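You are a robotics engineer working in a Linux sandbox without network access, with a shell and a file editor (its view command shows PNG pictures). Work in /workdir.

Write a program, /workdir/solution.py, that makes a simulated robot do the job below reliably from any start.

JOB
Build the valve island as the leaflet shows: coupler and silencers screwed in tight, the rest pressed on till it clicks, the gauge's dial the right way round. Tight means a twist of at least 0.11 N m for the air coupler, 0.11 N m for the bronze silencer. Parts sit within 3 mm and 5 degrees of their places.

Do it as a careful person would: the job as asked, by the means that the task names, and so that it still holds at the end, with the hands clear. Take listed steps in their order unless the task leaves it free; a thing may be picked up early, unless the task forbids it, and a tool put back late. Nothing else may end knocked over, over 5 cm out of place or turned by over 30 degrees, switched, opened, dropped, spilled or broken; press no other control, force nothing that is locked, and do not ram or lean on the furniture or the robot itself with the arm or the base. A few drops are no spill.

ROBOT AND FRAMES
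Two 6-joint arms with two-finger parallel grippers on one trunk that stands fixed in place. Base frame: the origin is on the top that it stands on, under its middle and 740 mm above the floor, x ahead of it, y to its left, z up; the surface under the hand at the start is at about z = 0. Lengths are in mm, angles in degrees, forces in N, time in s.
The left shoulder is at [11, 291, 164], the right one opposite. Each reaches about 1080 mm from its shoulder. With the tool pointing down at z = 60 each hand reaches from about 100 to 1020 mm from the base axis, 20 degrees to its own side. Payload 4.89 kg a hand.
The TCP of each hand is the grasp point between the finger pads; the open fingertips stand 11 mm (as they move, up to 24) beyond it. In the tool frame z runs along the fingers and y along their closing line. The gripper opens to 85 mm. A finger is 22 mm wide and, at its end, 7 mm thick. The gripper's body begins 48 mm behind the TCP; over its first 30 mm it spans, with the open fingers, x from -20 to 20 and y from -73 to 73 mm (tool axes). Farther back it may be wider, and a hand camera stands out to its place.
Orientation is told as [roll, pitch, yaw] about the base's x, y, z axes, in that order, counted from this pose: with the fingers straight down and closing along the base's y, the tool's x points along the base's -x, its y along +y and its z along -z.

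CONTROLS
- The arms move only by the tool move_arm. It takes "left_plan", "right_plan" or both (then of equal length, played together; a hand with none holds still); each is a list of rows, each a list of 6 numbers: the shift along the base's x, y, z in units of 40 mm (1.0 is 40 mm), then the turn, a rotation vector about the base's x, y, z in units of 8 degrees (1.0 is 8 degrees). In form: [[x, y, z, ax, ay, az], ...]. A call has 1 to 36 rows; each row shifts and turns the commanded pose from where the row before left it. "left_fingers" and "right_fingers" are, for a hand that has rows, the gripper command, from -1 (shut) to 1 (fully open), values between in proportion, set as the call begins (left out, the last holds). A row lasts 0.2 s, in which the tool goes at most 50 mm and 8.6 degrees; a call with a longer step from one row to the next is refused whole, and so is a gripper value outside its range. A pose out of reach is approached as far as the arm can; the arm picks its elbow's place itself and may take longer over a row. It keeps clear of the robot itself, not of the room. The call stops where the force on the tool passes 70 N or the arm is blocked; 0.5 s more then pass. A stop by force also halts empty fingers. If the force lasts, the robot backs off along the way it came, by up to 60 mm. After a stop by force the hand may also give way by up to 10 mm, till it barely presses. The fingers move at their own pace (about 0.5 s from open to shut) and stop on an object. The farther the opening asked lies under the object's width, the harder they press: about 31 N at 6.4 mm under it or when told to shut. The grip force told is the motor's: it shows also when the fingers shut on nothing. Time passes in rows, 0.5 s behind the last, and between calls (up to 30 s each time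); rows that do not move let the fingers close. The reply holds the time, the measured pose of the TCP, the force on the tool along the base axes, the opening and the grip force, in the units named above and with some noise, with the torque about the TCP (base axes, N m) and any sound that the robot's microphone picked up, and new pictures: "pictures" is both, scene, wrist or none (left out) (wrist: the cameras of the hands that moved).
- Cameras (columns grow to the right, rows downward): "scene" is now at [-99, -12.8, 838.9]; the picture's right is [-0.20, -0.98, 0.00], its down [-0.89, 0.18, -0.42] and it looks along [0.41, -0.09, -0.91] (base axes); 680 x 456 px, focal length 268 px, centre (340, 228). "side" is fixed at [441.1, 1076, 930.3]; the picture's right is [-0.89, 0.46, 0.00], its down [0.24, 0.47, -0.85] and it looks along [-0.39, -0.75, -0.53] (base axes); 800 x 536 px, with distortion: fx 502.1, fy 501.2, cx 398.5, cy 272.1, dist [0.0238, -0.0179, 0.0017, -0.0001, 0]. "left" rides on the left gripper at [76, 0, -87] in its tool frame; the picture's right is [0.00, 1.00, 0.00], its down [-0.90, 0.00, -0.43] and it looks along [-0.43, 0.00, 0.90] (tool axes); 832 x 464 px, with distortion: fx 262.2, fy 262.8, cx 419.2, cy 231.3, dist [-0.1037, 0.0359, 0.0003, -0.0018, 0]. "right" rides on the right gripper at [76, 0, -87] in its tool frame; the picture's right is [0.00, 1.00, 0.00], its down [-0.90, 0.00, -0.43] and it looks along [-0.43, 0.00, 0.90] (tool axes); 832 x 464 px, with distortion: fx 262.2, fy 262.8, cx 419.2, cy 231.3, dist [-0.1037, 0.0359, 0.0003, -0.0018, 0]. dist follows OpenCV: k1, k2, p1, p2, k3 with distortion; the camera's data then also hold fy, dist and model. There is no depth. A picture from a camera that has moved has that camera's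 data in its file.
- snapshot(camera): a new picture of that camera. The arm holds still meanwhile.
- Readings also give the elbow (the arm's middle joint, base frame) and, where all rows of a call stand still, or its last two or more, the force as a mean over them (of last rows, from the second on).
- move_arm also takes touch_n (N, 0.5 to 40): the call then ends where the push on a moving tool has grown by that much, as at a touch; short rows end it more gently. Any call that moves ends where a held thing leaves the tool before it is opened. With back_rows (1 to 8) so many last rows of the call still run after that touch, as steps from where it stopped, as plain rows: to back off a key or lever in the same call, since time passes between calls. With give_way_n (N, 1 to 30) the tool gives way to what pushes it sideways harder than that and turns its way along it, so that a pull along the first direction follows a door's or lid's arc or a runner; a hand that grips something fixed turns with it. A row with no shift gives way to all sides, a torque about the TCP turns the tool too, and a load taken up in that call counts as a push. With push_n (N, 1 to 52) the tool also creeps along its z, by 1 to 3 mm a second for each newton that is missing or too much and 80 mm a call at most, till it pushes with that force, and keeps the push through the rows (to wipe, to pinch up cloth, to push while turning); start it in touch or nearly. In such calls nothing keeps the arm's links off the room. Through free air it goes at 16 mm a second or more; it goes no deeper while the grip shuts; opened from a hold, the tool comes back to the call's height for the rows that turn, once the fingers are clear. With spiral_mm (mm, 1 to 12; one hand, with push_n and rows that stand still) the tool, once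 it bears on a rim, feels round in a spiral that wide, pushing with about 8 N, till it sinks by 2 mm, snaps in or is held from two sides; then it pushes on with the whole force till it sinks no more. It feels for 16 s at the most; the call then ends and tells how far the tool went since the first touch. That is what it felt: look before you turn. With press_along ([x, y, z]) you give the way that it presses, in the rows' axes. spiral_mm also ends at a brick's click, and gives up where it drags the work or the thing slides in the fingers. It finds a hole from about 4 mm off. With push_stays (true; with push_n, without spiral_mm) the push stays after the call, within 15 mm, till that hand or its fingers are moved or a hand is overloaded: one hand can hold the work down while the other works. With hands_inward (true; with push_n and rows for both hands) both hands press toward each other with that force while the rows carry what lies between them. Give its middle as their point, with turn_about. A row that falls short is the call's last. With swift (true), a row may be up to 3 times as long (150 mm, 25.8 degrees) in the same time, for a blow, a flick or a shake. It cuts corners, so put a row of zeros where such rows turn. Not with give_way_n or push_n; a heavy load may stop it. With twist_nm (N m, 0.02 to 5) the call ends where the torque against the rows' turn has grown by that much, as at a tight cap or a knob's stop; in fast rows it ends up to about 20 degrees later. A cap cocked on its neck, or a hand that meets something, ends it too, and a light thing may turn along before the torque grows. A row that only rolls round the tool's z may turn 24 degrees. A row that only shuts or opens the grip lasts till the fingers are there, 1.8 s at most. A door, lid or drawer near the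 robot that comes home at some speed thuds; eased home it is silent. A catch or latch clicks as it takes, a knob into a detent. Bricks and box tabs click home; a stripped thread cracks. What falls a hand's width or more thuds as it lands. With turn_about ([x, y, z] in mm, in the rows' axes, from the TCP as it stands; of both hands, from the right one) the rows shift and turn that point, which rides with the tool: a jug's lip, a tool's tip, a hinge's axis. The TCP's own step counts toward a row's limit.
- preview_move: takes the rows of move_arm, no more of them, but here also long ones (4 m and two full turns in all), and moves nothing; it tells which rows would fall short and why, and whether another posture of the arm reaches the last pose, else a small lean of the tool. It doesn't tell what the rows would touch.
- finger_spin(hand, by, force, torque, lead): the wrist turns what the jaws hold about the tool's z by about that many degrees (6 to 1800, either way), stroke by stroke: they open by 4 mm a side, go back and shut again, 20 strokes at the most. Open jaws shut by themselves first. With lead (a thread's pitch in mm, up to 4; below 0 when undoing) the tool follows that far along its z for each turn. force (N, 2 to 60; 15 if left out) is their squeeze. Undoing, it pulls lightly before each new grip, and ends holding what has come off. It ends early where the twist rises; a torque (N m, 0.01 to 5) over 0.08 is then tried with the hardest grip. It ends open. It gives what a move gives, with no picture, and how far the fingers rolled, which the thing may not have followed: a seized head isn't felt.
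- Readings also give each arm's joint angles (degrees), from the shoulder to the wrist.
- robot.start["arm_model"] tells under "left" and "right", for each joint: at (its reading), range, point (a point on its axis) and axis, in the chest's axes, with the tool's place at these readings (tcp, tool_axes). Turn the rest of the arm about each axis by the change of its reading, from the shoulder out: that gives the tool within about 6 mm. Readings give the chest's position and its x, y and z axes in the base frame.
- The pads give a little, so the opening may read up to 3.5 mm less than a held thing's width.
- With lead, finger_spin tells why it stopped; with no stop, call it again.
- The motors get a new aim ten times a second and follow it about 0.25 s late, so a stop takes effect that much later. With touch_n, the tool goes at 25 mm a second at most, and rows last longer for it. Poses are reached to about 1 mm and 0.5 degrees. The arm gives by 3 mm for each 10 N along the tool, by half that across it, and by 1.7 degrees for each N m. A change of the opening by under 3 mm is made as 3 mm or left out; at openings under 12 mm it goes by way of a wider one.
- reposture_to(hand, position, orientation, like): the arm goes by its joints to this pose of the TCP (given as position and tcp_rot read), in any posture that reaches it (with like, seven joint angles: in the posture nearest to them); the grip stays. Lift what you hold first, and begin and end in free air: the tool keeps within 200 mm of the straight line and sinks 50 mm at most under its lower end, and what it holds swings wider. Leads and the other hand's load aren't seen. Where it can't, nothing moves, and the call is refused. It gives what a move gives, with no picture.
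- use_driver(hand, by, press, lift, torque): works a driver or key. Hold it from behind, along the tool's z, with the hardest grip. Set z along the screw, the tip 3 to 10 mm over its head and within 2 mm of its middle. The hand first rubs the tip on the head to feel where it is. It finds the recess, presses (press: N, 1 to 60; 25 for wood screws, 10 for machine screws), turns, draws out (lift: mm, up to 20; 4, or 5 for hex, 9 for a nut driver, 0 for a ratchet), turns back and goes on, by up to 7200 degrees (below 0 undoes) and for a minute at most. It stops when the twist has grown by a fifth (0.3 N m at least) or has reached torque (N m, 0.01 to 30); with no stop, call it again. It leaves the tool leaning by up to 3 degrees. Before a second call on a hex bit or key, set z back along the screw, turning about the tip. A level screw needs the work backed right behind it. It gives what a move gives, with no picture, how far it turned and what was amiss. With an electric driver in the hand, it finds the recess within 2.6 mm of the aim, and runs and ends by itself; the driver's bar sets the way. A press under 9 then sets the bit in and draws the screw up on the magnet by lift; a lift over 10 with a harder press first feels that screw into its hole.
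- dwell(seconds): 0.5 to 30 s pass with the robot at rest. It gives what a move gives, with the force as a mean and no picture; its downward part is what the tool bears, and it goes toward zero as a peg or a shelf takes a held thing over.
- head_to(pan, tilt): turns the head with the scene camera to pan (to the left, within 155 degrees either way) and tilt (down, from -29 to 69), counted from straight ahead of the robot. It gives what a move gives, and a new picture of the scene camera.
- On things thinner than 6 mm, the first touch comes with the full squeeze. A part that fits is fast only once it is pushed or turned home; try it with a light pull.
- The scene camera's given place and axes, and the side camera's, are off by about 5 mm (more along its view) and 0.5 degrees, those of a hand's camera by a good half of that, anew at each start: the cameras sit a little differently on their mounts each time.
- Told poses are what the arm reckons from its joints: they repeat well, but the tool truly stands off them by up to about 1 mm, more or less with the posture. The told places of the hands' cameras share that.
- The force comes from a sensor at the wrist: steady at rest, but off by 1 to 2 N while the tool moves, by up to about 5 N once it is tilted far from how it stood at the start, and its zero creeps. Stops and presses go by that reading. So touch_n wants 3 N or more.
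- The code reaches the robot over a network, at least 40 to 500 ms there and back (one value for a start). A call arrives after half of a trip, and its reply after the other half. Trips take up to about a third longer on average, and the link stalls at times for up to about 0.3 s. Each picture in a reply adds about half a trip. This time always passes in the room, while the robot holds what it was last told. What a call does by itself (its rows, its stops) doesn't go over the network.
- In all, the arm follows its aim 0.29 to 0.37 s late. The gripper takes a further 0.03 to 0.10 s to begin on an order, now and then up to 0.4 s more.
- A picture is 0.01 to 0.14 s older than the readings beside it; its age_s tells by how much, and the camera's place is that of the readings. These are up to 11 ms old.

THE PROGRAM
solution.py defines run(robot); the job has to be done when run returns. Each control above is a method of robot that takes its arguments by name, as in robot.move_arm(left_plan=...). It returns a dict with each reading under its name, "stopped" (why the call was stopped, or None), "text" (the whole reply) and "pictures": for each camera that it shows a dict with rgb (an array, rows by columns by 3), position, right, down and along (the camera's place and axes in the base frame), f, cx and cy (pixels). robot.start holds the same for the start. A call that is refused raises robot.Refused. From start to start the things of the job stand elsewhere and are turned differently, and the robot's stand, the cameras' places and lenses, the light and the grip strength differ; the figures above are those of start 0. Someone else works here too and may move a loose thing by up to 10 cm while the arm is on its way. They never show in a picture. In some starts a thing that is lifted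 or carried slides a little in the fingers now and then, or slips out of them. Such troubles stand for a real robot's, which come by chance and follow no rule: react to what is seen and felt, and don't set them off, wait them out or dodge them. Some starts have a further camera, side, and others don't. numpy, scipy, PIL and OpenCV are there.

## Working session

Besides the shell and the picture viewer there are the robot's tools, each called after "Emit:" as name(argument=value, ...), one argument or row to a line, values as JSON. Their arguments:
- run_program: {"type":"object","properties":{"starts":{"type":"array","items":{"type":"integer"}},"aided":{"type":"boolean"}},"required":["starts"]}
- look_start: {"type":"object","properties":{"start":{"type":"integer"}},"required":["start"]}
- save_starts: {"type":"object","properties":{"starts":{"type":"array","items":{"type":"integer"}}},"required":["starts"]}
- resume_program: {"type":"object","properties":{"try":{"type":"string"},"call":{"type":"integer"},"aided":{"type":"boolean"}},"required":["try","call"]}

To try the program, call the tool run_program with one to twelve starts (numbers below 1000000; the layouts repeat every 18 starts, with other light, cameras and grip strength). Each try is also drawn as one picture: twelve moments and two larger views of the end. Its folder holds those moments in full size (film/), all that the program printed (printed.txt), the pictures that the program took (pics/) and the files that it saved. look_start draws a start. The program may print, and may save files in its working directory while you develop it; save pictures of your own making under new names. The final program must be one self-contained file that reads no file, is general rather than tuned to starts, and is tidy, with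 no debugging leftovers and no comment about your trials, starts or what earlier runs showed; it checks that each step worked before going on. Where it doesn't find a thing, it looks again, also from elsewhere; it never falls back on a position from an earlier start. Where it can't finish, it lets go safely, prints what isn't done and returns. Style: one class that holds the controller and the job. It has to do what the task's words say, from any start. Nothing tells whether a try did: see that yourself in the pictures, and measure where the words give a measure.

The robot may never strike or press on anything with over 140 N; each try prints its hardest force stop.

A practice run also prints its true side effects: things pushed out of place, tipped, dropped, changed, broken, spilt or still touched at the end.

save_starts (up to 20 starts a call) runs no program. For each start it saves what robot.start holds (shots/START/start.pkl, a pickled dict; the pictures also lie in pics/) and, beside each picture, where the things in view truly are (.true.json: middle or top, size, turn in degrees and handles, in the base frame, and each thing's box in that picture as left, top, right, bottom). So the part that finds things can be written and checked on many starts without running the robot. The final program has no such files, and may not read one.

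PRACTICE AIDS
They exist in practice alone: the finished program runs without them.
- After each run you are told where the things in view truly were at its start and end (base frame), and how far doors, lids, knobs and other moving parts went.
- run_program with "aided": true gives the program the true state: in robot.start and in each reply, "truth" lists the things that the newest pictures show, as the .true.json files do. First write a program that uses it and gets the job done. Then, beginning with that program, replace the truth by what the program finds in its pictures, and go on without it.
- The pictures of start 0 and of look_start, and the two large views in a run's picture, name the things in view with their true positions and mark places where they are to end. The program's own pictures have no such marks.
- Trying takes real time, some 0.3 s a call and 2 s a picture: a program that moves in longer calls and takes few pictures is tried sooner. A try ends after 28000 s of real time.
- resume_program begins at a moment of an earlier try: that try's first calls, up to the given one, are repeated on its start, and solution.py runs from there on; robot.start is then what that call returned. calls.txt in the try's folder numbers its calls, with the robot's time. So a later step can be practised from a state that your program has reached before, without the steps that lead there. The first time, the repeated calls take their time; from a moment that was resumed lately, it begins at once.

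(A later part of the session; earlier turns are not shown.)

```bash
cd /workdir; python3 -c "
import json,glob,pickle
for s in range(18):
    d=pickle.load(open(f'shots/{s}/start.pkl','rb'))
    print('==',s,d['left_position'],d['right_position'],d['head pan, tilt'],d['chest position'],[ (c,p['rgb'].shape,p['f']) for c,p in d['pictures'].items()])
    seen={}
    for f in glob.glob(f'shots/{s}/pics/*.true.json'):
        for t in json.load(open(f))['things']:
            seen[(t['name'],tuple(t['centre']))]=t
    for k in sorted(seen):
        t=seen[k]; print('  ',t['name'],t['centre'],t['size'],t.get('yaw'),t.get('tilt'),t.get('foot_top_z'), {a:b for a,b in t.items() if a not in ('name','centre','size','yaw','tilt','foot_top_z','box')} or '')
"
```

```text
== 0 [554.1, 88.3, 296.0] [491.7, -383.0, 277.0] [-11.8, 64.9] [0.1, -0.2, 163.9] [('scene', (456, 680, 3), 267.9), ('right', (464, 832, 3), 262.2), ('left', (464, 832, 3), 262.2), ('side', (536, 800, 3), 502.1)]
   air coupler [323.0, -284.0, 11.0] [24.0, 21.0, 47.0] -114.0 90 [-5.0, 26.0] 
   blue solenoid valve [173.0, 204.0, 12.0] [24.0, 64.0, 51.0] -28.0 90 [0.0, 24.0] 
   blue solenoid valve [297.0, 220.0, 12.0] [24.0, 64.0, 51.0] 127.0 90 [0.0, 24.0] 
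   bronze silencer [362.0, -370.0, 34.0] [22.0, 20.0, 42.0] 90.0 0 [13.0, 55.0] 
   bronze silencer [416.0, -442.0, 10.0] [22.0, 20.0, 42.0] -100.0 91 [-1.0, 20.0] 
   green solenoid valve [198.0, 305.0, 12.0] [24.0, 64.0, 51.0] -121.0 90 [0.0, 24.0] 
   green solenoid valve [436.0, 116.0, 12.0] [24.0, 64.0, 51.0] 88.0 90 [0.0, 24.0] 
   leaflet [618.0, -62.0, 133.0] [420.0, 193.0, 265.0] -88.0 0 [0.0, 265.0] 
   orange solenoid valve [469.0, 284.0, 12.0] [24.0, 64.0, 51.0] 149.0 90 [0.0, 24.0] 
   pressure gauge [300.0, -417.0, 28.0] [33.0, 33.0, 37.0] -90.0 0 [9.0, 46.0] 
   push-in fitting [160.0, -204.0, 8.0] [16.0, 16.0, 34.0] -142.0 90 [0.0, 16.0] 
   push-in fitting [349.0, -506.0, 8.0] [16.0, 16.0, 34.0] 113.0 90 [0.0, 16.0] 
   push-in fitting [424.0, -262.0, 8.0] [16.0, 16.0, 34.0] -7.0 90 [0.0, 16.0] 
   push-in fitting [452.0, -46.0, 8.0] [16.0, 16.0, 34.0] -101.0 90 [0.0, 16.0] 
   push-in fitting [480.0, -349.0, 8.0] [16.0, 16.0, 34.0] -180.0 90 [0.0, 16.0] 
== 1 [660.1, 377.3, 258.1] [538.0, -159.1, 292.7] [-9.1, 66.4] [-0.2, -0.1, 164.1] [('scene', (456, 680, 3), 282.4), ('right', (464, 832, 3), 262.2), ('left', (464, 832, 3), 262.2), ('side', (536, 800, 3), 532.1)]
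   air coupler [454.0, -247.0, 11.0] [24.0, 21.0, 47.0] 26.0 90 [0.0, 21.0] 
   blue solenoid valve [129.0, 235.0, 12.0] [24.0, 64.0, 51.0] 108.0 90 [0.0, 24.0] 
   blue solenoid valve [427.0, 276.0, 12.0] [24.0, 64.0, 51.0] 5.0 90 [0.0, 24.0] 
   bronze silencer [367.0, -350.0, 10.0] [22.0, 20.0, 42.0] -99.0 91 [-1.0, 20.0] 
   bronze silencer [408.0, -283.0, 10.0] [22.0, 20.0, 42.0] 31.0 91 [-1.0, 20.0] 
   green solenoid valve [225.0, 293.0, 12.0] [24.0, 64.0, 51.0] -143.0 90 [0.0, 24.0] 
   green solenoid valve [509.0, 352.0, 12.0] [24.0, 64.0, 51.0] -7.0 90 [0.0, 24.0] 
   leaflet [599.0, 740.0, 133.0] [420.0, 193.0, 265.0] -90.0 0 [0.0, 265.0] 
   leaflet [610.0, -16.0, 133.0] [420.0, 193.0, 265.0] -92.0 0 [0.0, 265.0] 
   orange solenoid valve [369.0, 395.0, 12.0] [24.0, 64.0, 51.0] -152.0 90 [0.0, 24.0] 
   pressure gauge [203.0, -425.0, 19.0] [33.0, 33.0, 37.0] -23.0 0 [0.0, 37.0] 
   push-in fitting [158.0, -266.0, 8.0] [16.0, 16.0, 34.0] -175.0 90 [0.0, 16.0] 
   push-in fitting [173.0, -20.0, 8.0] [16.0, 16.0, 34.0] -84.0 90 [0.0, 16.0] 
   push-in fitting [215.0, 66.0, 8.0] [16.0, 16.0, 34.0] 118.0 90 [0.0, 16.0] 
   push-in fitting [431.0, -79.0, 8.0] [16.0, 16.0, 34.0] 69.0 90 [0.0, 16.0] 
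   push-in fitting [440.0, -145.0, 8.0] [16.0, 16.0, 34.0] 31.0 90 [0.0, 16.0] 
== 2 [550.2, 243.8, 337.1] [558.9, -242.0, 282.5] [3.7, 63.4] [-0.1, 0.2, 164.0] [('scene', (456, 680, 3), 266.9), ('right', (464, 832, 3), 262.2), ('left', (464, 832, 3), 262.2), ('side', (536, 800, 3), 360.8)]
   air coupler [427.0, -223.0, 11.0] [24.0, 21.0, 47.0] 17.0 90 [0.0, 21.0] 
   blue solenoid valve [134.0, 194.0, 12.0] [24.0, 64.0, 51.0] -29.0 90 [0.0, 24.0] 
   blue solenoid valve [376.0, 230.0, 12.0] [24.0, 64.0, 51.0] 71.0 90 [0.0, 24.0] 
   bronze silencer [323.0, -368.0, 10.0] [22.0, 20.0, 42.0] -137.0 91 [-1.0, 20.0] 
   bronze silencer [362.0, -270.0, 34.0] [22.0, 20.0, 42.0] 90.0 0 [13.0, 55.0] 
   green solenoid valve [180.0, 303.0, 12.0] [24.0, 64.0, 51.0] 124.0 90 [0.0, 24.0] 
   green solenoid valve [483.0, 320.0, 12.0] [24.0, 64.0, 51.0] -109.0 90 [0.0, 24.0] 
   leaflet [610.0, 2.0, 133.0] [420.0, 193.0, 265.0] -88.0 0 [0.0, 265.0] 
   orange solenoid valve [379.0, 362.0, 12.0] [24.0, 64.0, 51.0] 179.0 90 [0.0, 24.0] 
   pressure gauge [254.0, -423.0, 19.0] [33.0, 33.0, 37.0] -49.0 0 [0.0, 37.0] 
   push-in fitting [204.0, 15.0, 8.0] [16.0, 16.0, 34.0] -9.0 90 [-3.0, 19.0] 
   push-in fitting [217.0, 67.0, 8.0] [16.0, 16.0, 34.0] -29.0 90 [0.0, 16.0] 
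   push-in fitting [268.0, -184.0, 10.0] [16.0, 16.0, 34.0] -177.0 101 [-4.0, 24.0] 
   push-in fitting [436.0, -300.0, 8.0] [16.0, 16.0, 34.0] 147.0 90 [0.0, 16.0] 
   push-in fitting [444.0, -57.0, 8.0] [16.0, 16.0, 34.0] 86.0 90 [0.0, 16.0] 
== 3 [559.6, 333.6, 326.4] [613.5, -198.5, 271.2] [-0.4, 63.6] [0.2, -0.1, 164.1] [('scene', (456, 680, 3), 280.0), ('right', (464, 832, 3), 262.2), ('left', (464, 832, 3), 262.2), ('side', (536, 800, 3), 427.9)]
   air coupler [436.0, -250.0, 11.0] [24.0, 21.0, 47.0] 53.0 90 [0.0, 21.0] 
   blue solenoid valve [177.0, 243.0, 12.0] [24.0, 64.0, 51.0] -64.0 90 [0.0, 24.0] 
   blue solenoid valve [431.0, 231.0, 12.0] [24.0, 64.0, 51.0] -98.0 90 [0.0, 24.0] 
   bronze silencer [399.0, -376.0, 10.0] [22.0, 20.0, 42.0] 33.0 91 [-1.0, 20.0] 
   bronze silencer [440.0, -289.0, 10.0] [22.0, 20.0, 42.0] 164.0 91 [-1.0, 20.0] 
   green solenoid valve [239.0, 373.0, 12.0] [24.0, 64.0, 51.0] -51.0 90 [0.0, 24.0] 
   green solenoid valve [563.0, 318.0, 12.0] [24.0, 64.0, 51.0] -95.0 90 [0.0, 24.0] 
   leaflet [604.0, -33.0, 133.0] [420.0, 193.0, 265.0] -96.0 0 [0.0, 265.0] 
   orange solenoid valve [430.0, 314.0, 12.0] [24.0, 64.0, 51.0] -115.0 90 [0.0, 24.0] 
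   pressure gauge [326.0, -403.0, 19.0] [33.0, 33.0, 37.0] -4.0 0 [0.0, 37.0] 
   push-in fitting [116.0, -114.0, 8.0] [16.0, 16.0, 34.0] 93.0 90 [0.0, 16.0] 
   push-in fitting [166.0, -315.0, 8.0] [16.0, 16.0, 34.0] -82.0 90 [0.0, 16.0] 
   push-in fitting [171.0, -3.0, 8.0] [16.0, 16.0, 34.0] -106.0 90 [0.0, 16.0] 
   push-in fitting [195.0, -48.0, 8.0] [16.0, 16.0, 34.0] -8.0 90 [0.0, 16.0] 
   push-in fitting [418.0, -82.0, 8.0] [16.0, 16.0, 34.0] 144.0 90 [-2.0, 18.0] 
== 4 [548.7, 119.5, 342.9] [484.6, -282.7, 361.8] [-4.9, 64.3] [-0.1, 0.1, 164.0] [('scene', (456, 680, 3), 287.6), ('right', (464, 832, 3), 262.2), ('left', (464, 832, 3), 262.2), ('side', (536, 800, 3), 366.5)]
   air coupler [414.0, -291.0, 11.0] [24.0, 21.0, 47.0] 163.0 90 [0.0, 21.0] 
   blue solenoid valve [278.0, 189.0, 12.0] [24.0, 64.0, 51.0] 149.0 90 [0.0, 24.0] 
   blue solenoid valve [448.0, 156.0, 12.0] [24.0, 64.0, 51.0] -42.0 90 [0.0, 24.0] 
   bronze silencer [407.0, -418.0, 10.0] [22.0, 20.0, 42.0] -177.0 91 [-1.0, 20.0] 
   bronze silencer [423.0, -342.0, 10.0] [22.0, 20.0, 42.0] 59.0 91 [-1.0, 20.0] 
   green solenoid valve [178.0, 276.0, 12.0] [24.0, 64.0, 51.0] -37.0 90 [0.0, 24.0] 
   green solenoid valve [502.0, 267.0, 12.0] [24.0, 64.0, 51.0] -104.0 90 [0.0, 24.0] 
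   leaflet [613.0, -60.0, 133.0] [420.0, 193.0, 265.0] -92.0 0 [0.0, 265.0] 
   orange solenoid valve [403.0, 350.0, 12.0] [24.0, 64.0, 51.0] 141.0 90 [0.0, 24.0] 
   pressure gauge [462.0, -441.0, 19.0] [33.0, 33.0, 37.0] -95.0 0 [0.0, 37.0] 
   push-in fitting [153.0, -56.0, 8.0] [16.0, 16.0, 34.0] -62.0 90 [0.0, 16.0] 
   push-in fitting [206.0, -169.0, 8.0] [16.0, 16.0, 34.0] -18.0 90 [-3.0, 19.0] 
   push-in fitting [325.0, -274.0, 10.0] [16.0, 16.0, 34.0] -51.0 101 [-4.0, 24.0] 
   push-in fitting [453.0, -204.0, 8.0] [16.0, 16.0, 34.0] -4.0 90 [0.0, 16.0] 
== 5 [479.9, 290.7, 321.2] [541.0, -148.7, 311.9] [-4.5, 67.4] [0.0, -0.0, 164.0] [('scene', (456, 680, 3), 348.4), ('right', (464, 832, 3), 262.2), ('left', (464, 832, 3), 262.2), ('side', (536, 800, 3), 360.7)]
   air coupler [326.0, -175.0, 11.0] [24.0, 21.0, 47.0] -87.0 90 [-5.0, 26.0] 
   blue solenoid valve [106.0, 208.0, 12.0] [24.0, 64.0, 51.0] 165.0 90 [0.0, 24.0] 
   blue solenoid valve [417.0, 211.0, 12.0] [24.0, 64.0, 51.0] 0.0 90 [0.0, 24.0] 
   bronze silencer [362.0, -270.0, 34.0] [22.0, 20.0, 42.0] 90.0 0 [13.0, 55.0] 
   bronze silencer [369.0, -356.0, 10.0] [22.0, 20.0, 42.0] -79.0 91 [-1.0, 20.0] 
   burnt punch [280.0, 505.0, 35.0] [22.0, 22.0, 58.0] 90.0 0 [6.0, 64.0] 
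   green solenoid valve [411.0, 436.0, 12.0] [24.0, 64.0, 51.0] -53.0 90 [0.0, 24.0] 
   green solenoid valve [458.0, 322.0, 12.0] [24.0, 64.0, 51.0] -42.0 90 [0.0, 24.0] 
   leaflet [600.0, 11.0, 133.0] [420.0, 193.0, 265.0] -87.0 0 [0.0, 265.0] 
   orange solenoid valve [278.0, 258.0, 12.0] [24.0, 64.0, 51.0] -175.0 90 [0.0, 24.0] 
   pressure gauge [268.0, -431.0, 19.0] [33.0, 33.0, 37.0] -87.0 0 [0.0, 37.0] 
   push-in fitting [161.0, -14.0, 8.0] [16.0, 16.0, 34.0] 30.0 90 [0.0, 16.0] 
   push-in fitting [235.0, 4.0, 11.0] [16.0, 16.0, 34.0] -127.0 105 [-5.0, 26.0] 
   push-in fitting [390.0, 117.0, 9.0] [16.0, 16.0, 34.0] -3.0 73 [-4.0, 22.0] 
   push-in fitting [416.0, -261.0, 8.0] [16.0, 16.0, 34.0] 76.0 90 [0.0, 16.0] 
   push-in fitting [431.0, -141.0, 8.0] [16.0, 16.0, 34.0] -145.0 90 [0.0, 16.0] 
== 6 [516.9, 219.0, 336.8] [613.7, -313.1, 359.3] [-7.9, 64.1] [-0.0, -0.0, 164.1] [('scene', (456, 680, 3), 267.1), ('right', (464, 832, 3), 262.2), ('left', (464, 832, 3), 262.2), ('side', (536, 800, 3), 436.0)]
   air coupler [369.0, -270.0, 11.0] [24.0, 21.0, 47.0] 112.0 90 [0.0, 21.0] 
   blue solenoid valve [193.0, 210.0, 12.0] [24.0, 64.0, 51.0] 14.0 90 [0.0, 24.0] 
   blue solenoid valve [302.0, 176.0, 26.0] [24.0, 64.0, 51.0] -72.0 0 [0.0, 51.0] 
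   bronze silencer [300.0, -460.0, 10.0] [22.0, 20.0, 42.0] -136.0 91 [-1.0, 20.0] 
   bronze silencer [389.0, -339.0, 10.0] [22.0, 20.0, 42.0] -121.0 91 [-1.0, 20.0] 
   green solenoid valve [165.0, 312.0, 12.0] [24.0, 64.0, 51.0] -140.0 90 [0.0, 24.0] 
   green solenoid valve [392.0, 123.0, 12.0] [24.0, 64.0, 51.0] 146.0 90 [0.0, 24.0] 
   leaflet [573.0, -26.0, 133.0] [420.0, 193.0, 265.0] -89.0 0 [0.0, 265.0] 
   orange solenoid valve [312.0, 329.0, 12.0] [24.0, 64.0, 51.0] -33.0 90 [0.0, 24.0] 
   pressure gauge [250.0, -367.0, 28.0] [33.0, 33.0, 37.0] -90.0 0 [9.0, 46.0] 
   push-in fitting [61.0, -106.0, 8.0] [16.0, 16.0, 34.0] 129.0 90 [0.0, 16.0] 
   push-in fitting [115.0, -36.0, 8.0] [16.0, 16.0, 34.0] -59.0 90 [0.0, 16.0] 
   push-in fitting [392.0, -126.0, 8.0] [16.0, 16.0, 34.0] -59.0 90 [0.0, 16.0] 
   push-in fitting [491.0, -370.0, 8.0] [16.0, 16.0, 34.0] -79.0 90 [0.0, 16.0] 
== 7 [385.9, -36.4, 353.5] [207.8, -919.9, 278.5] [-34.9, 60.2] [0.0, -0.1, 164.0] [('scene', (456, 680, 3), 263.7), ('right', (464, 832, 3), 262.2), ('left', (464, 832, 3), 262.2), ('side', (536, 800, 3), 718.3)]
   air coupler [353.0, -424.0, 11.0] [24.0, 21.0, 47.0] -120.0 90 [0.0, 21.0] 
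   blue solenoid valve [181.0, -19.0, 12.0] [24.0, 64.0, 51.0] -58.0 90 [0.0, 24.0] 
   blue solenoid valve [380.0, -66.0, 12.0] [24.0, 64.0, 51.0] -44.0 90 [0.0, 24.0] 
   bronze silencer [371.0, -590.0, 10.0] [22.0, 20.0, 42.0] -163.0 91 [-1.0, 20.0] 
   bronze silencer [388.0, -520.0, 10.0] [22.0, 20.0, 42.0] -35.0 91 [-1.0, 20.0] 
   green solenoid valve [241.0, 137.0, 12.0] [24.0, 64.0, 51.0] -107.0 90 [0.0, 24.0] 
   green solenoid valve [481.0, 12.0, 12.0] [24.0, 64.0, 51.0] -159.0 90 [0.0, 24.0] 
   leaflet [556.0, -288.0, 133.0] [420.0, 193.0, 265.0] -87.0 0 [0.0, 265.0] 
   orange solenoid valve [423.0, 153.0, 12.0] [24.0, 64.0, 51.0] -158.0 90 [0.0, 24.0] 
   pressure gauge [304.0, -661.0, 19.0] [33.0, 33.0, 37.0] -8.0 0 [0.0, 37.0] 
   push-in fitting [17.0, -282.0, 8.0] [16.0, 16.0, 34.0] -40.0 90 [0.0, 16.0] 
   push-in fitting [98.0, -615.0, 8.0] [16.0, 16.0, 34.0] 101.0 90 [0.0, 16.0] 
   push-in fitting [343.0, -510.0, 8.0] [16.0, 16.0, 34.0] -94.0 90 [0.0, 16.0] 
   push-in fitting [402.0, -316.0, 8.0] [16.0, 16.0, 34.0] 3.0 90 [0.0, 16.0] 
   push-in fitting [403.0, -216.0, 8.0] [16.0, 16.0, 34.0] 46.0 90 [0.0, 16.0] 
== 8 [537.1, 161.4, 307.5] [562.3, -310.3, 348.6] [-10.0, 65.8] [-0.0, 0.1, 163.9] [('scene', (456, 680, 3), 304.8), ('right', (464, 832, 3), 262.2), ('left', (464, 832, 3), 262.2), ('side', (536, 800, 3), 372.7)]
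   air coupler [437.0, -233.0, 11.0] [24.0, 21.0, 47.0] 3.0 90 [0.0, 21.0] 
   blue solenoid valve [99.0, 72.0, 12.0] [24.0, 64.0, 51.0] 25.0 90 [0.0, 24.0] 
   blue solenoid valve [358.0, 175.0, 12.0] [24.0, 64.0, 51.0] -105.0 90 [0.0, 24.0] 
   bronze silencer [414.0, -334.0, 10.0] [22.0, 20.0, 42.0] -166.0 91 [-5.0, 25.0] 
   bronze silencer [428.0, -423.0, 10.0] [22.0, 20.0, 42.0] 177.0 91 [-1.0, 20.0] 
   burnt punch [280.0, 405.0, 35.0] [22.0, 22.0, 58.0] 90.0 0 [6.0, 64.0] 
   green solenoid valve [190.0, 269.0, 12.0] [24.0, 64.0, 51.0] 58.0 90 [0.0, 24.0] 
   green solenoid valve [541.0, 197.0, 12.0] [24.0, 64.0, 51.0] -58.0 90 [0.0, 24.0] 
   leaflet [582.0, -102.0, 133.0] [420.0, 193.0, 265.0] -87.0 0 [0.0, 265.0] 
   orange solenoid valve [427.0, 300.0, 12.0] [24.0, 64.0, 51.0] -87.0 90 [0.0, 24.0] 
   pressure gauge [300.0, -417.0, 28.0] [33.0, 33.0, 37.0] -90.0 0 [9.0, 46.0] 
   push-in fitting [64.0, -166.0, 8.0] [16.0, 16.0, 34.0] 163.0 90 [0.0, 16.0] 
   push-in fitting [402.0, -379.0, 8.0] [16.0, 16.0, 34.0] 150.0 90 [0.0, 16.0] 
   push-in fitting [425.0, -79.0, 8.0] [16.0, 16.0, 34.0] -103.0 90 [0.0, 16.0] 
   push-in fitting [441.0, -303.0, 8.0] [16.0, 16.0, 34.0] 152.0 90 [0.0, 16.0] 
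   push-in fitting [502.0, -389.0, 8.0] [16.0, 16.0, 34.0] -73.0 90 [0.0, 16.0] 
== 9 [654.8, 326.4, 271.7] [521.5, -206.4, 329.8] [1.9, 65.6] [-0.1, 0.1, 164.0] [('scene', (456, 680, 3), 308.2), ('right', (464, 832, 3), 262.2), ('left', (464, 832, 3), 262.2), ('side', (536, 800, 3), 502.7)]
   air coupler [400.0, -115.0, 11.0] [24.0, 21.0, 47.0] 39.0 90 [0.0, 21.0] 
   blue solenoid valve [170.0, 189.0, 12.0] [24.0, 64.0, 51.0] -49.0 90 [0.0, 24.0] 
   blue solenoid valve [254.0, 291.0, 26.0] [24.0, 64.0, 51.0] -92.0 0 [0.0, 51.0] 
   bronze silencer [381.0, -184.0, 10.0] [22.0, 20.0, 42.0] -70.0 91 [-1.0, 20.0] 
   bronze silencer [399.0, -284.0, 10.0] [22.0, 20.0, 42.0] 175.0 91 [-1.0, 20.0] 
   green solenoid valve [54.0, 278.0, 12.0] [24.0, 64.0, 51.0] -90.0 90 [0.0, 24.0] 
   green solenoid valve [513.0, 249.0, 12.0] [24.0, 64.0, 51.0] 6.0 90 [0.0, 24.0] 
   leaflet [550.0, -62.0, 133.0] [420.0, 193.0, 265.0] -88.0 0 [0.0, 265.0] 
   orange solenoid valve [397.0, 385.0, 12.0] [24.0, 64.0, 51.0] -50.0 90 [0.0, 24.0] 
   pressure gauge [300.0, -317.0, 28.0] [33.0, 33.0, 37.0] -90.0 0 [9.0, 46.0] 
   push-in fitting [104.0, -167.0, 8.0] [16.0, 16.0, 34.0] -122.0 90 [0.0, 16.0] 
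   push-in fitting [187.0, -105.0, 8.0] [16.0, 16.0, 34.0] -164.0 90 [0.0, 16.0] 
   push-in fitting [191.0, 1.0, 8.0] [16.0, 16.0, 34.0] -158.0 90 [0.0, 16.0] 
   push-in fitting [318.0, -403.0, 8.0] [16.0, 16.0, 34.0] -28.0 90 [0.0, 16.0] 
== 10 [539.9, 150.3, 271.8] [447.3, -339.4, 355.1] [-10.1, 62.1] [-0.0, -0.0, 163.9] [('scene', (456, 680, 3), 312.0), ('right', (464, 832, 3), 262.2), ('left', (464, 832, 3), 262.2), ('side', (536, 800, 3), 447.2)]
   air coupler [464.0, -232.0, 11.0] [24.0, 21.0, 47.0] -77.0 90 [0.0, 21.0] 
   blue solenoid valve [176.0, -73.0, 12.0] [24.0, 64.0, 51.0] -155.0 90 [0.0, 24.0] 
   blue solenoid valve [458.0, 108.0, 26.0] [24.0, 64.0, 51.0] -74.0 0 [0.0, 51.0] 
   bronze silencer [420.0, -493.0, 10.0] [22.0, 20.0, 42.0] 2.0 91 [-1.0, 20.0] 
   bronze silencer [425.0, -365.0, 10.0] [22.0, 20.0, 42.0] -70.0 91 [-1.0, 20.0] 
   burnt punch [280.0, 405.0, 35.0] [22.0, 22.0, 58.0] 90.0 0 [6.0, 64.0] 
   green solenoid valve [137.0, 114.0, 12.0] [24.0, 64.0, 51.0] -104.0 90 [0.0, 24.0] 
   green solenoid valve [333.0, 175.0, 12.0] [24.0, 64.0, 51.0] 64.0 90 [0.0, 24.0] 
   leaflet [620.0, -62.0, 133.0] [420.0, 193.0, 265.0] -92.0 0 [0.0, 265.0] 
   orange solenoid valve [381.0, 291.0, 12.0] [24.0, 64.0, 51.0] -38.0 90 [0.0, 24.0] 
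   pressure gauge [334.0, -445.0, 19.0] [33.0, 33.0, 37.0] 87.0 0 [0.0, 37.0] 
   push-in fitting [139.0, -180.0, 8.0] [16.0, 16.0, 34.0] -36.0 90 [0.0, 16.0] 
   push-in fitting [236.0, -212.0, 11.0] [16.0, 16.0, 34.0] 154.0 107 [-3.0, 25.0] 
   push-in fitting [427.0, -206.0, 8.0] [16.0, 16.0, 34.0] 179.0 90 [0.0, 16.0] 
   push-in fitting [444.0, -81.0, 8.0] [16.0, 16.0, 34.0] -150.0 90 [0.0, 16.0] 
== 11 [473.8, -36.2, 283.1] [411.4, -477.7, 325.4] [-36.4, 63.2] [-0.0, 0.0, 164.0] [('scene', (456, 680, 3), 343.6), ('right', (464, 832, 3), 262.2), ('left', (464, 832, 3), 262.2), ('side', (536, 800, 3), 412.9)]
   air coupler [371.0, -702.0, 11.0] [24.0, 21.0, 47.0] -21.0 90 [-5.0, 26.0] 
   blue solenoid valve [26.0, -218.0, 12.0] [24.0, 64.0, 51.0] -9.0 90 [0.0, 24.0] 
   blue solenoid valve [298.0, -148.0, 26.0] [24.0, 64.0, 51.0] -72.0 0 [0.0, 51.0] 
   bronze silencer [338.0, -841.0, 10.0] [22.0, 20.0, 42.0] -57.0 91 [-1.0, 20.0] 
   bronze silencer [365.0, -749.0, 10.0] [22.0, 20.0, 42.0] -1.0 91 [-1.0, 20.0] 
   burnt punch [230.0, 55.0, 35.0] [22.0, 22.0, 58.0] 90.0 0 [6.0, 64.0] 
   green solenoid valve [74.0, -108.0, 12.0] [24.0, 64.0, 51.0] -127.0 90 [0.0, 24.0] 
   green solenoid valve [385.0, -250.0, 12.0] [24.0, 64.0, 51.0] 155.0 90 [0.0, 24.0] 
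   leaflet [552.0, -427.0, 133.0] [420.0, 193.0, 265.0] -91.0 0 [0.0, 265.0] 
   orange solenoid valve [201.0, -184.0, 12.0] [24.0, 64.0, 51.0] 163.0 90 [0.0, 24.0] 
   pressure gauge [250.0, -767.0, 28.0] [33.0, 33.0, 37.0] -90.0 0 [9.0, 46.0] 
   push-in fitting [314.0, -900.0, 8.0] [16.0, 16.0, 34.0] 139.0 90 [0.0, 16.0] 
   push-in fitting [371.0, -354.0, 8.0] [16.0, 16.0, 34.0] -18.0 90 [0.0, 16.0] 
   push-in fitting [423.0, -846.0, 8.0] [16.0, 16.0, 34.0] -79.0 90 [0.0, 16.0] 
   push-in fitting [450.0, -714.0, 8.0] [16.0, 16.0, 34.0] -83.0 90 [0.0, 16.0] 
   thumb nut [260.0, 202.0, 151.0] [32.0, 32.0, 18.0] -90.0 0 [142.0, 160.0] 
== 12 [553.4, -92.0, 256.0] [349.6, -902.3, 264.1] [-49.0, 63.6] [0.1, -0.0, 164.0] [('scene', (456, 680, 3), 283.8), ('right', (464, 832, 3), 262.2), ('left', (464, 832, 3), 262.2), ('side', (536, 800, 3), 415.0)]
   air coupler [392.0, -645.0, 11.0] [24.0, 21.0, 47.0] -107.0 90 [0.0, 21.0] 
   blue solenoid valve [130.0, -256.0, 12.0] [24.0, 64.0, 51.0] -163.0 90 [0.0, 24.0] 
   blue solenoid valve [277.0, -187.0, 12.0] [24.0, 64.0, 51.0] -6.0 90 [0.0, 24.0] 
   bronze silencer [359.0, -778.0, 10.0] [22.0, 20.0, 42.0] -11.0 91 [-1.0, 20.0] 
   bronze silencer [400.0, -756.0, 10.0] [22.0, 20.0, 42.0] 92.0 91 [-1.0, 20.0] 
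   burnt punch [230.0, 55.0, 35.0] [22.0, 22.0, 58.0] 90.0 0 [6.0, 64.0] 
   green solenoid valve [127.0, -74.0, 12.0] [24.0, 64.0, 51.0] 177.0 90 [0.0, 24.0] 
   green solenoid valve [419.0, -377.0, 12.0] [24.0, 64.0, 51.0] 151.0 90 [0.0, 24.0] 
   leaflet [574.0, -445.0, 133.0] [420.0, 193.0, 265.0] -91.0 0 [0.0, 265.0] 
   orange solenoid valve [409.0, -74.0, 12.0] [24.0, 64.0, 51.0] -48.0 90 [0.0, 24.0] 
   pressure gauge [260.0, -795.0, 19.0] [33.0, 33.0, 37.0] -72.0 0 [0.0, 37.0] 
   push-in fitting [80.0, -823.0, 8.0] [16.0, 16.0, 34.0] 154.0 90 [0.0, 16.0] 
   push-in fitting [138.0, -643.0, 8.0] [16.0, 16.0, 34.0] 33.0 90 [0.0, 16.0] 
   push-in fitting [154.0, -761.0, 8.0] [16.0, 16.0, 34.0] 69.0 90 [0.0, 16.0] 
   push-in fitting [211.0, -855.0, 8.0] [16.0, 16.0, 34.0] 114.0 90 [0.0, 16.0] 
   push-in fitting [331.0, -838.0, 8.0] [16.0, 16.0, 34.0] 166.0 90 [0.0, 16.0] 
== 13 [573.0, 271.6, 329.3] [515.5, -221.6, 296.6] [4.6, 64.7] [0.1, -0.1, 163.9] [('scene', (456, 680, 3), 333.4), ('right', (464, 832, 3), 262.2), ('left', (464, 832, 3), 262.2), ('side', (536, 800, 3), 378.8)]
   air coupler [353.0, -180.0, 14.0] [24.0, 21.0, 47.0] -122.0 83 [-2.0, 29.0] 
   blue solenoid valve [174.0, 144.0, 12.0] [24.0, 64.0, 51.0] 69.0 90 [0.0, 24.0] 
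   blue solenoid valve [260.0, 303.0, 26.0] [24.0, 64.0, 51.0] -89.0 0 [0.0, 51.0] 
   bronze silencer [362.0, -317.0, 34.0] [22.0, 20.0, 42.0] 90.0 0 [13.0, 55.0] 
   bronze silencer [397.0, -192.0, 10.0] [22.0, 20.0, 42.0] -136.0 91 [-1.0, 20.0] 
   green solenoid valve [133.0, 234.0, 12.0] [24.0, 64.0, 51.0] -102.0 90 [0.0, 24.0] 
   green solenoid valve [432.0, 249.0, 12.0] [24.0, 64.0, 51.0] -116.0 90 [0.0, 24.0] 
   leaflet [587.0, 12.0, 133.0] [420.0, 193.0, 265.0] -91.0 0 [0.0, 265.0] 
   orange solenoid valve [387.0, 443.0, 12.0] [24.0, 64.0, 51.0] 60.0 90 [0.0, 24.0] 
   pressure gauge [300.0, -317.0, 28.0] [33.0, 33.0, 37.0] -90.0 0 [9.0, 46.0] 
   push-in fitting [130.0, -196.0, 8.0] [16.0, 16.0, 34.0] 38.0 90 [0.0, 16.0] 
   push-in fitting [172.0, -113.0, 8.0] [16.0, 16.0, 34.0] 143.0 90 [0.0, 16.0] 
   push-in fitting [189.0, -174.0, 8.0] [16.0, 16.0, 34.0] -6.0 90 [0.0, 16.0] 
   push-in fitting [217.0, -80.0, 8.0] [16.0, 16.0, 34.0] -171.0 90 [-3.0, 19.0] 
   push-in fitting [271.0, -387.0, 8.0] [16.0, 16.0, 34.0] -8.0 90 [0.0, 16.0] 
== 14 [553.8, 88.7, 333.4] [580.9, -462.7, 317.5] [-10.0, 63.8] [-0.1, 0.1, 164.1] [('scene', (456, 680, 3), 318.8), ('right', (464, 832, 3), 262.2), ('left', (464, 832, 3), 262.2), ('side', (536, 800, 3), 561.4)]
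   air coupler [409.0, -316.0, 11.0] [24.0, 21.0, 47.0] 84.0 90 [0.0, 21.0] 
   blue solenoid valve [234.0, 181.0, 12.0] [24.0, 64.0, 51.0] 50.0 90 [0.0, 24.0] 
   blue solenoid valve [447.0, 42.0, 12.0] [24.0, 64.0, 51.0] -170.0 90 [0.0, 24.0] 
   bronze silencer [362.0, -370.0, 34.0] [22.0, 20.0, 42.0] 90.0 0 [13.0, 55.0] 
   bronze silencer [399.0, -448.0, 10.0] [22.0, 20.0, 42.0] -178.0 91 [-1.0, 20.0] 
   green solenoid valve [299.0, 329.0, 12.0] [24.0, 64.0, 51.0] -97.0 90 [0.0, 24.0] 
   green solenoid valve [451.0, 161.0, 12.0] [24.0, 64.0, 51.0] -148.0 90 [0.0, 24.0] 
   leaflet [613.0, -147.0, 133.0] [420.0, 193.0, 265.0] -87.0 0 [0.0, 265.0] 
   orange solenoid valve [460.0, 257.0, 12.0] [24.0, 64.0, 51.0] -9.0 90 [0.0, 24.0] 
   pressure gauge [453.0, -483.0, 19.0] [33.0, 33.0, 37.0] -72.0 0 [0.0, 37.0] 
   push-in fitting [66.0, -171.0, 8.0] [16.0, 16.0, 34.0] 82.0 90 [0.0, 16.0] 
   push-in fitting [156.0, -281.0, 8.0] [16.0, 16.0, 34.0] -106.0 90 [0.0, 16.0] 
   push-in fitting [404.0, -95.0, 8.0] [16.0, 16.0, 34.0] -93.0 90 [0.0, 16.0] 
   push-in fitting [429.0, -201.0, 8.0] [16.0, 16.0, 34.0] -58.0 90 [0.0, 16.0] 
   push-in fitting [434.0, -258.0, 8.0] [16.0, 16.0, 34.0] -63.0 90 [0.0, 16.0] 
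== 15 [663.2, 237.3, 280.0] [502.0, -250.5, 326.7] [-19.0, 66.4] [-0.2, -0.0, 164.2] [('scene', (456, 680, 3), 333.6), ('right', (464, 832, 3), 262.2), ('left', (464, 832, 3), 262.2), ('side', (536, 800, 3), 399.8)]
   air coupler [456.0, -238.0, 11.0] [24.0, 21.0, 47.0] 45.0 90 [0.0, 21.0] 
   blue solenoid valve [219.0, 155.0, 12.0] [24.0, 64.0, 51.0] 166.0 90 [0.0, 24.0] 
   blue solenoid valve [413.0, 103.0, 12.0] [24.0, 64.0, 51.0] 139.0 90 [0.0, 24.0] 
   bronze silencer [393.0, -334.0, 10.0] [22.0, 20.0, 42.0] 178.0 91 [-5.0, 24.0] 
   bronze silencer [396.0, -395.0, 10.0] [22.0, 20.0, 42.0] -175.0 91 [-1.0, 20.0] 
   green solenoid valve [136.0, 123.0, 12.0] [24.0, 64.0, 51.0] 101.0 90 [0.0, 24.0] 
   green solenoid valve [478.0, 242.0, 12.0] [24.0, 64.0, 51.0] -103.0 90 [0.0, 24.0] 
   leaflet [609.0, -90.0, 133.0] [420.0, 193.0, 265.0] -90.0 0 [0.0, 265.0] 
   orange solenoid valve [365.0, 235.0, 26.0] [24.0, 64.0, 51.0] -72.0 0 [0.0, 51.0] 
   pressure gauge [290.0, -533.0, 19.0] [33.0, 33.0, 37.0] -170.0 0 [0.0, 37.0] 
   push-in fitting [100.0, -294.0, 8.0] [16.0, 16.0, 34.0] -150.0 90 [0.0, 16.0] 
   push-in fitting [216.0, -37.0, 8.0] [16.0, 16.0, 34.0] -84.0 90 [0.0, 16.0] 
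   push-in fitting [417.0, -148.0, 8.0] [16.0, 16.0, 34.0] 22.0 90 [0.0, 16.0] 
   push-in fitting [430.0, -196.0, 8.0] [16.0, 16.0, 34.0] 55.0 90 [0.0, 16.0] 
   push-in fitting [477.0, -132.0, 8.0] [16.0, 16.0, 34.0] -160.0 90 [0.0, 16.0] 
== 16 [534.4, 170.3, 344.6] [562.1, -353.2, 307.3] [-4.4, 66.3] [-0.0, 0.0, 164.0] [('scene', (456, 680, 3), 314.7), ('right', (464, 832, 3), 262.2), ('left', (464, 832, 3), 262.2), ('side', (536, 800, 3), 360.4)]
   air coupler [400.0, -246.0, 11.0] [24.0, 21.0, 47.0] -166.0 90 [0.0, 21.0] 
   blue solenoid valve [114.0, 172.0, 12.0] [24.0, 64.0, 51.0] -28.0 90 [0.0, 24.0] 
   blue solenoid valve [331.0, 260.0, 12.0] [24.0, 64.0, 51.0] -41.0 90 [0.0, 24.0] 
   bronze silencer [362.0, -270.0, 34.0] [22.0, 20.0, 42.0] 90.0 0 [13.0, 55.0] 
   bronze silencer [425.0, -307.0, 10.0] [22.0, 20.0, 42.0] 162.0 91 [-1.0, 20.0] 
   green solenoid valve [201.0, 379.0, 12.0] [24.0, 64.0, 51.0] -48.0 90 [0.0, 24.0] 
   green solenoid valve [464.0, 290.0, 12.0] [24.0, 64.0, 51.0] -118.0 90 [0.0, 24.0] 
   leaflet [615.0, -2.0, 133.0] [420.0, 193.0, 265.0] -90.0 0 [0.0, 265.0] 
   orange solenoid valve [400.0, 383.0, 12.0] [24.0, 64.0, 51.0] 174.0 90 [0.0, 24.0] 
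   pressure gauge [432.0, -437.0, 19.0] [33.0, 33.0, 37.0] 29.0 0 [0.0, 37.0] 
   push-in fitting [144.0, -258.0, 8.0] [16.0, 16.0, 34.0] 100.0 90 [0.0, 16.0] 
   push-in fitting [207.0, -284.0, 8.0] [16.0, 16.0, 34.0] 59.0 90 [0.0, 16.0] 
   push-in fitting [295.0, -418.0, 8.0] [16.0, 16.0, 34.0] 132.0 90 [0.0, 16.0] 
   push-in fitting [435.0, -79.0, 8.0] [16.0, 16.0, 34.0] 71.0 90 [0.0, 16.0] 
   push-in fitting [464.0, -126.0, 8.0] [16.0, 16.0, 34.0] -168.0 90 [0.0, 16.0] 
== 17 [555.7, 72.5, 344.9] [494.5, -456.3, 318.3] [-3.6, 63.1] [-0.0, 0.1, 164.1] [('scene', (456, 680, 3), 319.2), ('right', (464, 832, 3), 262.2), ('left', (464, 832, 3), 262.2), ('side', (536, 800, 3), 394.9)]
   air coupler [368.0, -294.0, 19.0] [24.0, 21.0, 47.0] 1.0 48 [-5.0, 43.0] 
   blue solenoid valve [200.0, 115.0, 12.0] [24.0, 64.0, 51.0] -47.0 90 [0.0, 24.0] 
   blue solenoid valve [316.0, 133.0, 12.0] [24.0, 64.0, 51.0] -150.0 90 [0.0, 24.0] 
   bronze silencer [339.0, -493.0, 10.0] [22.0, 20.0, 42.0] -37.0 91 [-1.0, 20.0] 
   bronze silencer [403.0, -376.0, 10.0] [22.0, 20.0, 42.0] -175.0 91 [-5.0, 25.0] 
   green solenoid valve [115.0, 244.0, 12.0] [24.0, 64.0, 51.0] -95.0 90 [0.0, 24.0] 
   green solenoid valve [424.0, 148.0, 12.0] [24.0, 64.0, 51.0] 13.0 90 [0.0, 24.0] 
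   leaflet [596.0, -78.0, 133.0] [420.0, 193.0, 265.0] -84.0 0 [0.0, 265.0] 
   orange solenoid valve [108.0, 81.0, 12.0] [24.0, 64.0, 51.0] -165.0 90 [0.0, 24.0] 
   pressure gauge [207.0, -399.0, 19.0] [33.0, 33.0, 37.0] -168.0 0 [0.0, 37.0] 
   push-in fitting [181.0, -232.0, 8.0] [16.0, 16.0, 34.0] -72.0 90 [0.0, 16.0] 
   push-in fitting [201.0, 3.0, 8.0] [16.0, 16.0, 34.0] -144.0 90 [0.0, 16.0] 
   push-in fitting [218.0, -169.0, 8.0] [16.0, 16.0, 34.0] -6.0 90 [-1.0, 17.0] 
   push-in fitting [443.0, -239.0, 8.0] [16.0, 16.0, 34.0] -3.0 90 [0.0, 16.0] 
   push-in fitting [443.0, -65.0, 8.0] [16.0, 16.0, 34.0] -104.0 90 [0.0, 16.0] 
```

```bash
cd /workdir; mkdir -p v; python3 -c "
import cv2,numpy as np
for k in range(3):
    ims=[cv2.imread(f'shots/{s}/pics/000_scene.png') for s in range(k*6,k*6+6)]
    print([i.shape for i in ims])
    ims=[cv2.resize(i,(680,456)) for i in ims]
    cv2.imwrite(f'v/scenes{k}.png',np.vstack([np.hstack(ims[i:i+2]) for i in (0,2,4)]))
"
```

```text
[(456, 680, 3), (456, 680, 3), (456, 680, 3), (456, 680, 3), (456, 680, 3), (456, 680, 3)]
[(456, 680, 3), (456, 680, 3), (456, 680, 3), (456, 680, 3), (456, 680, 3), (456, 680, 3)]
[(456, 680, 3), (456, 680, 3), (456, 680, 3), (456, 680, 3), (456, 680, 3), (456, 680, 3)]
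```

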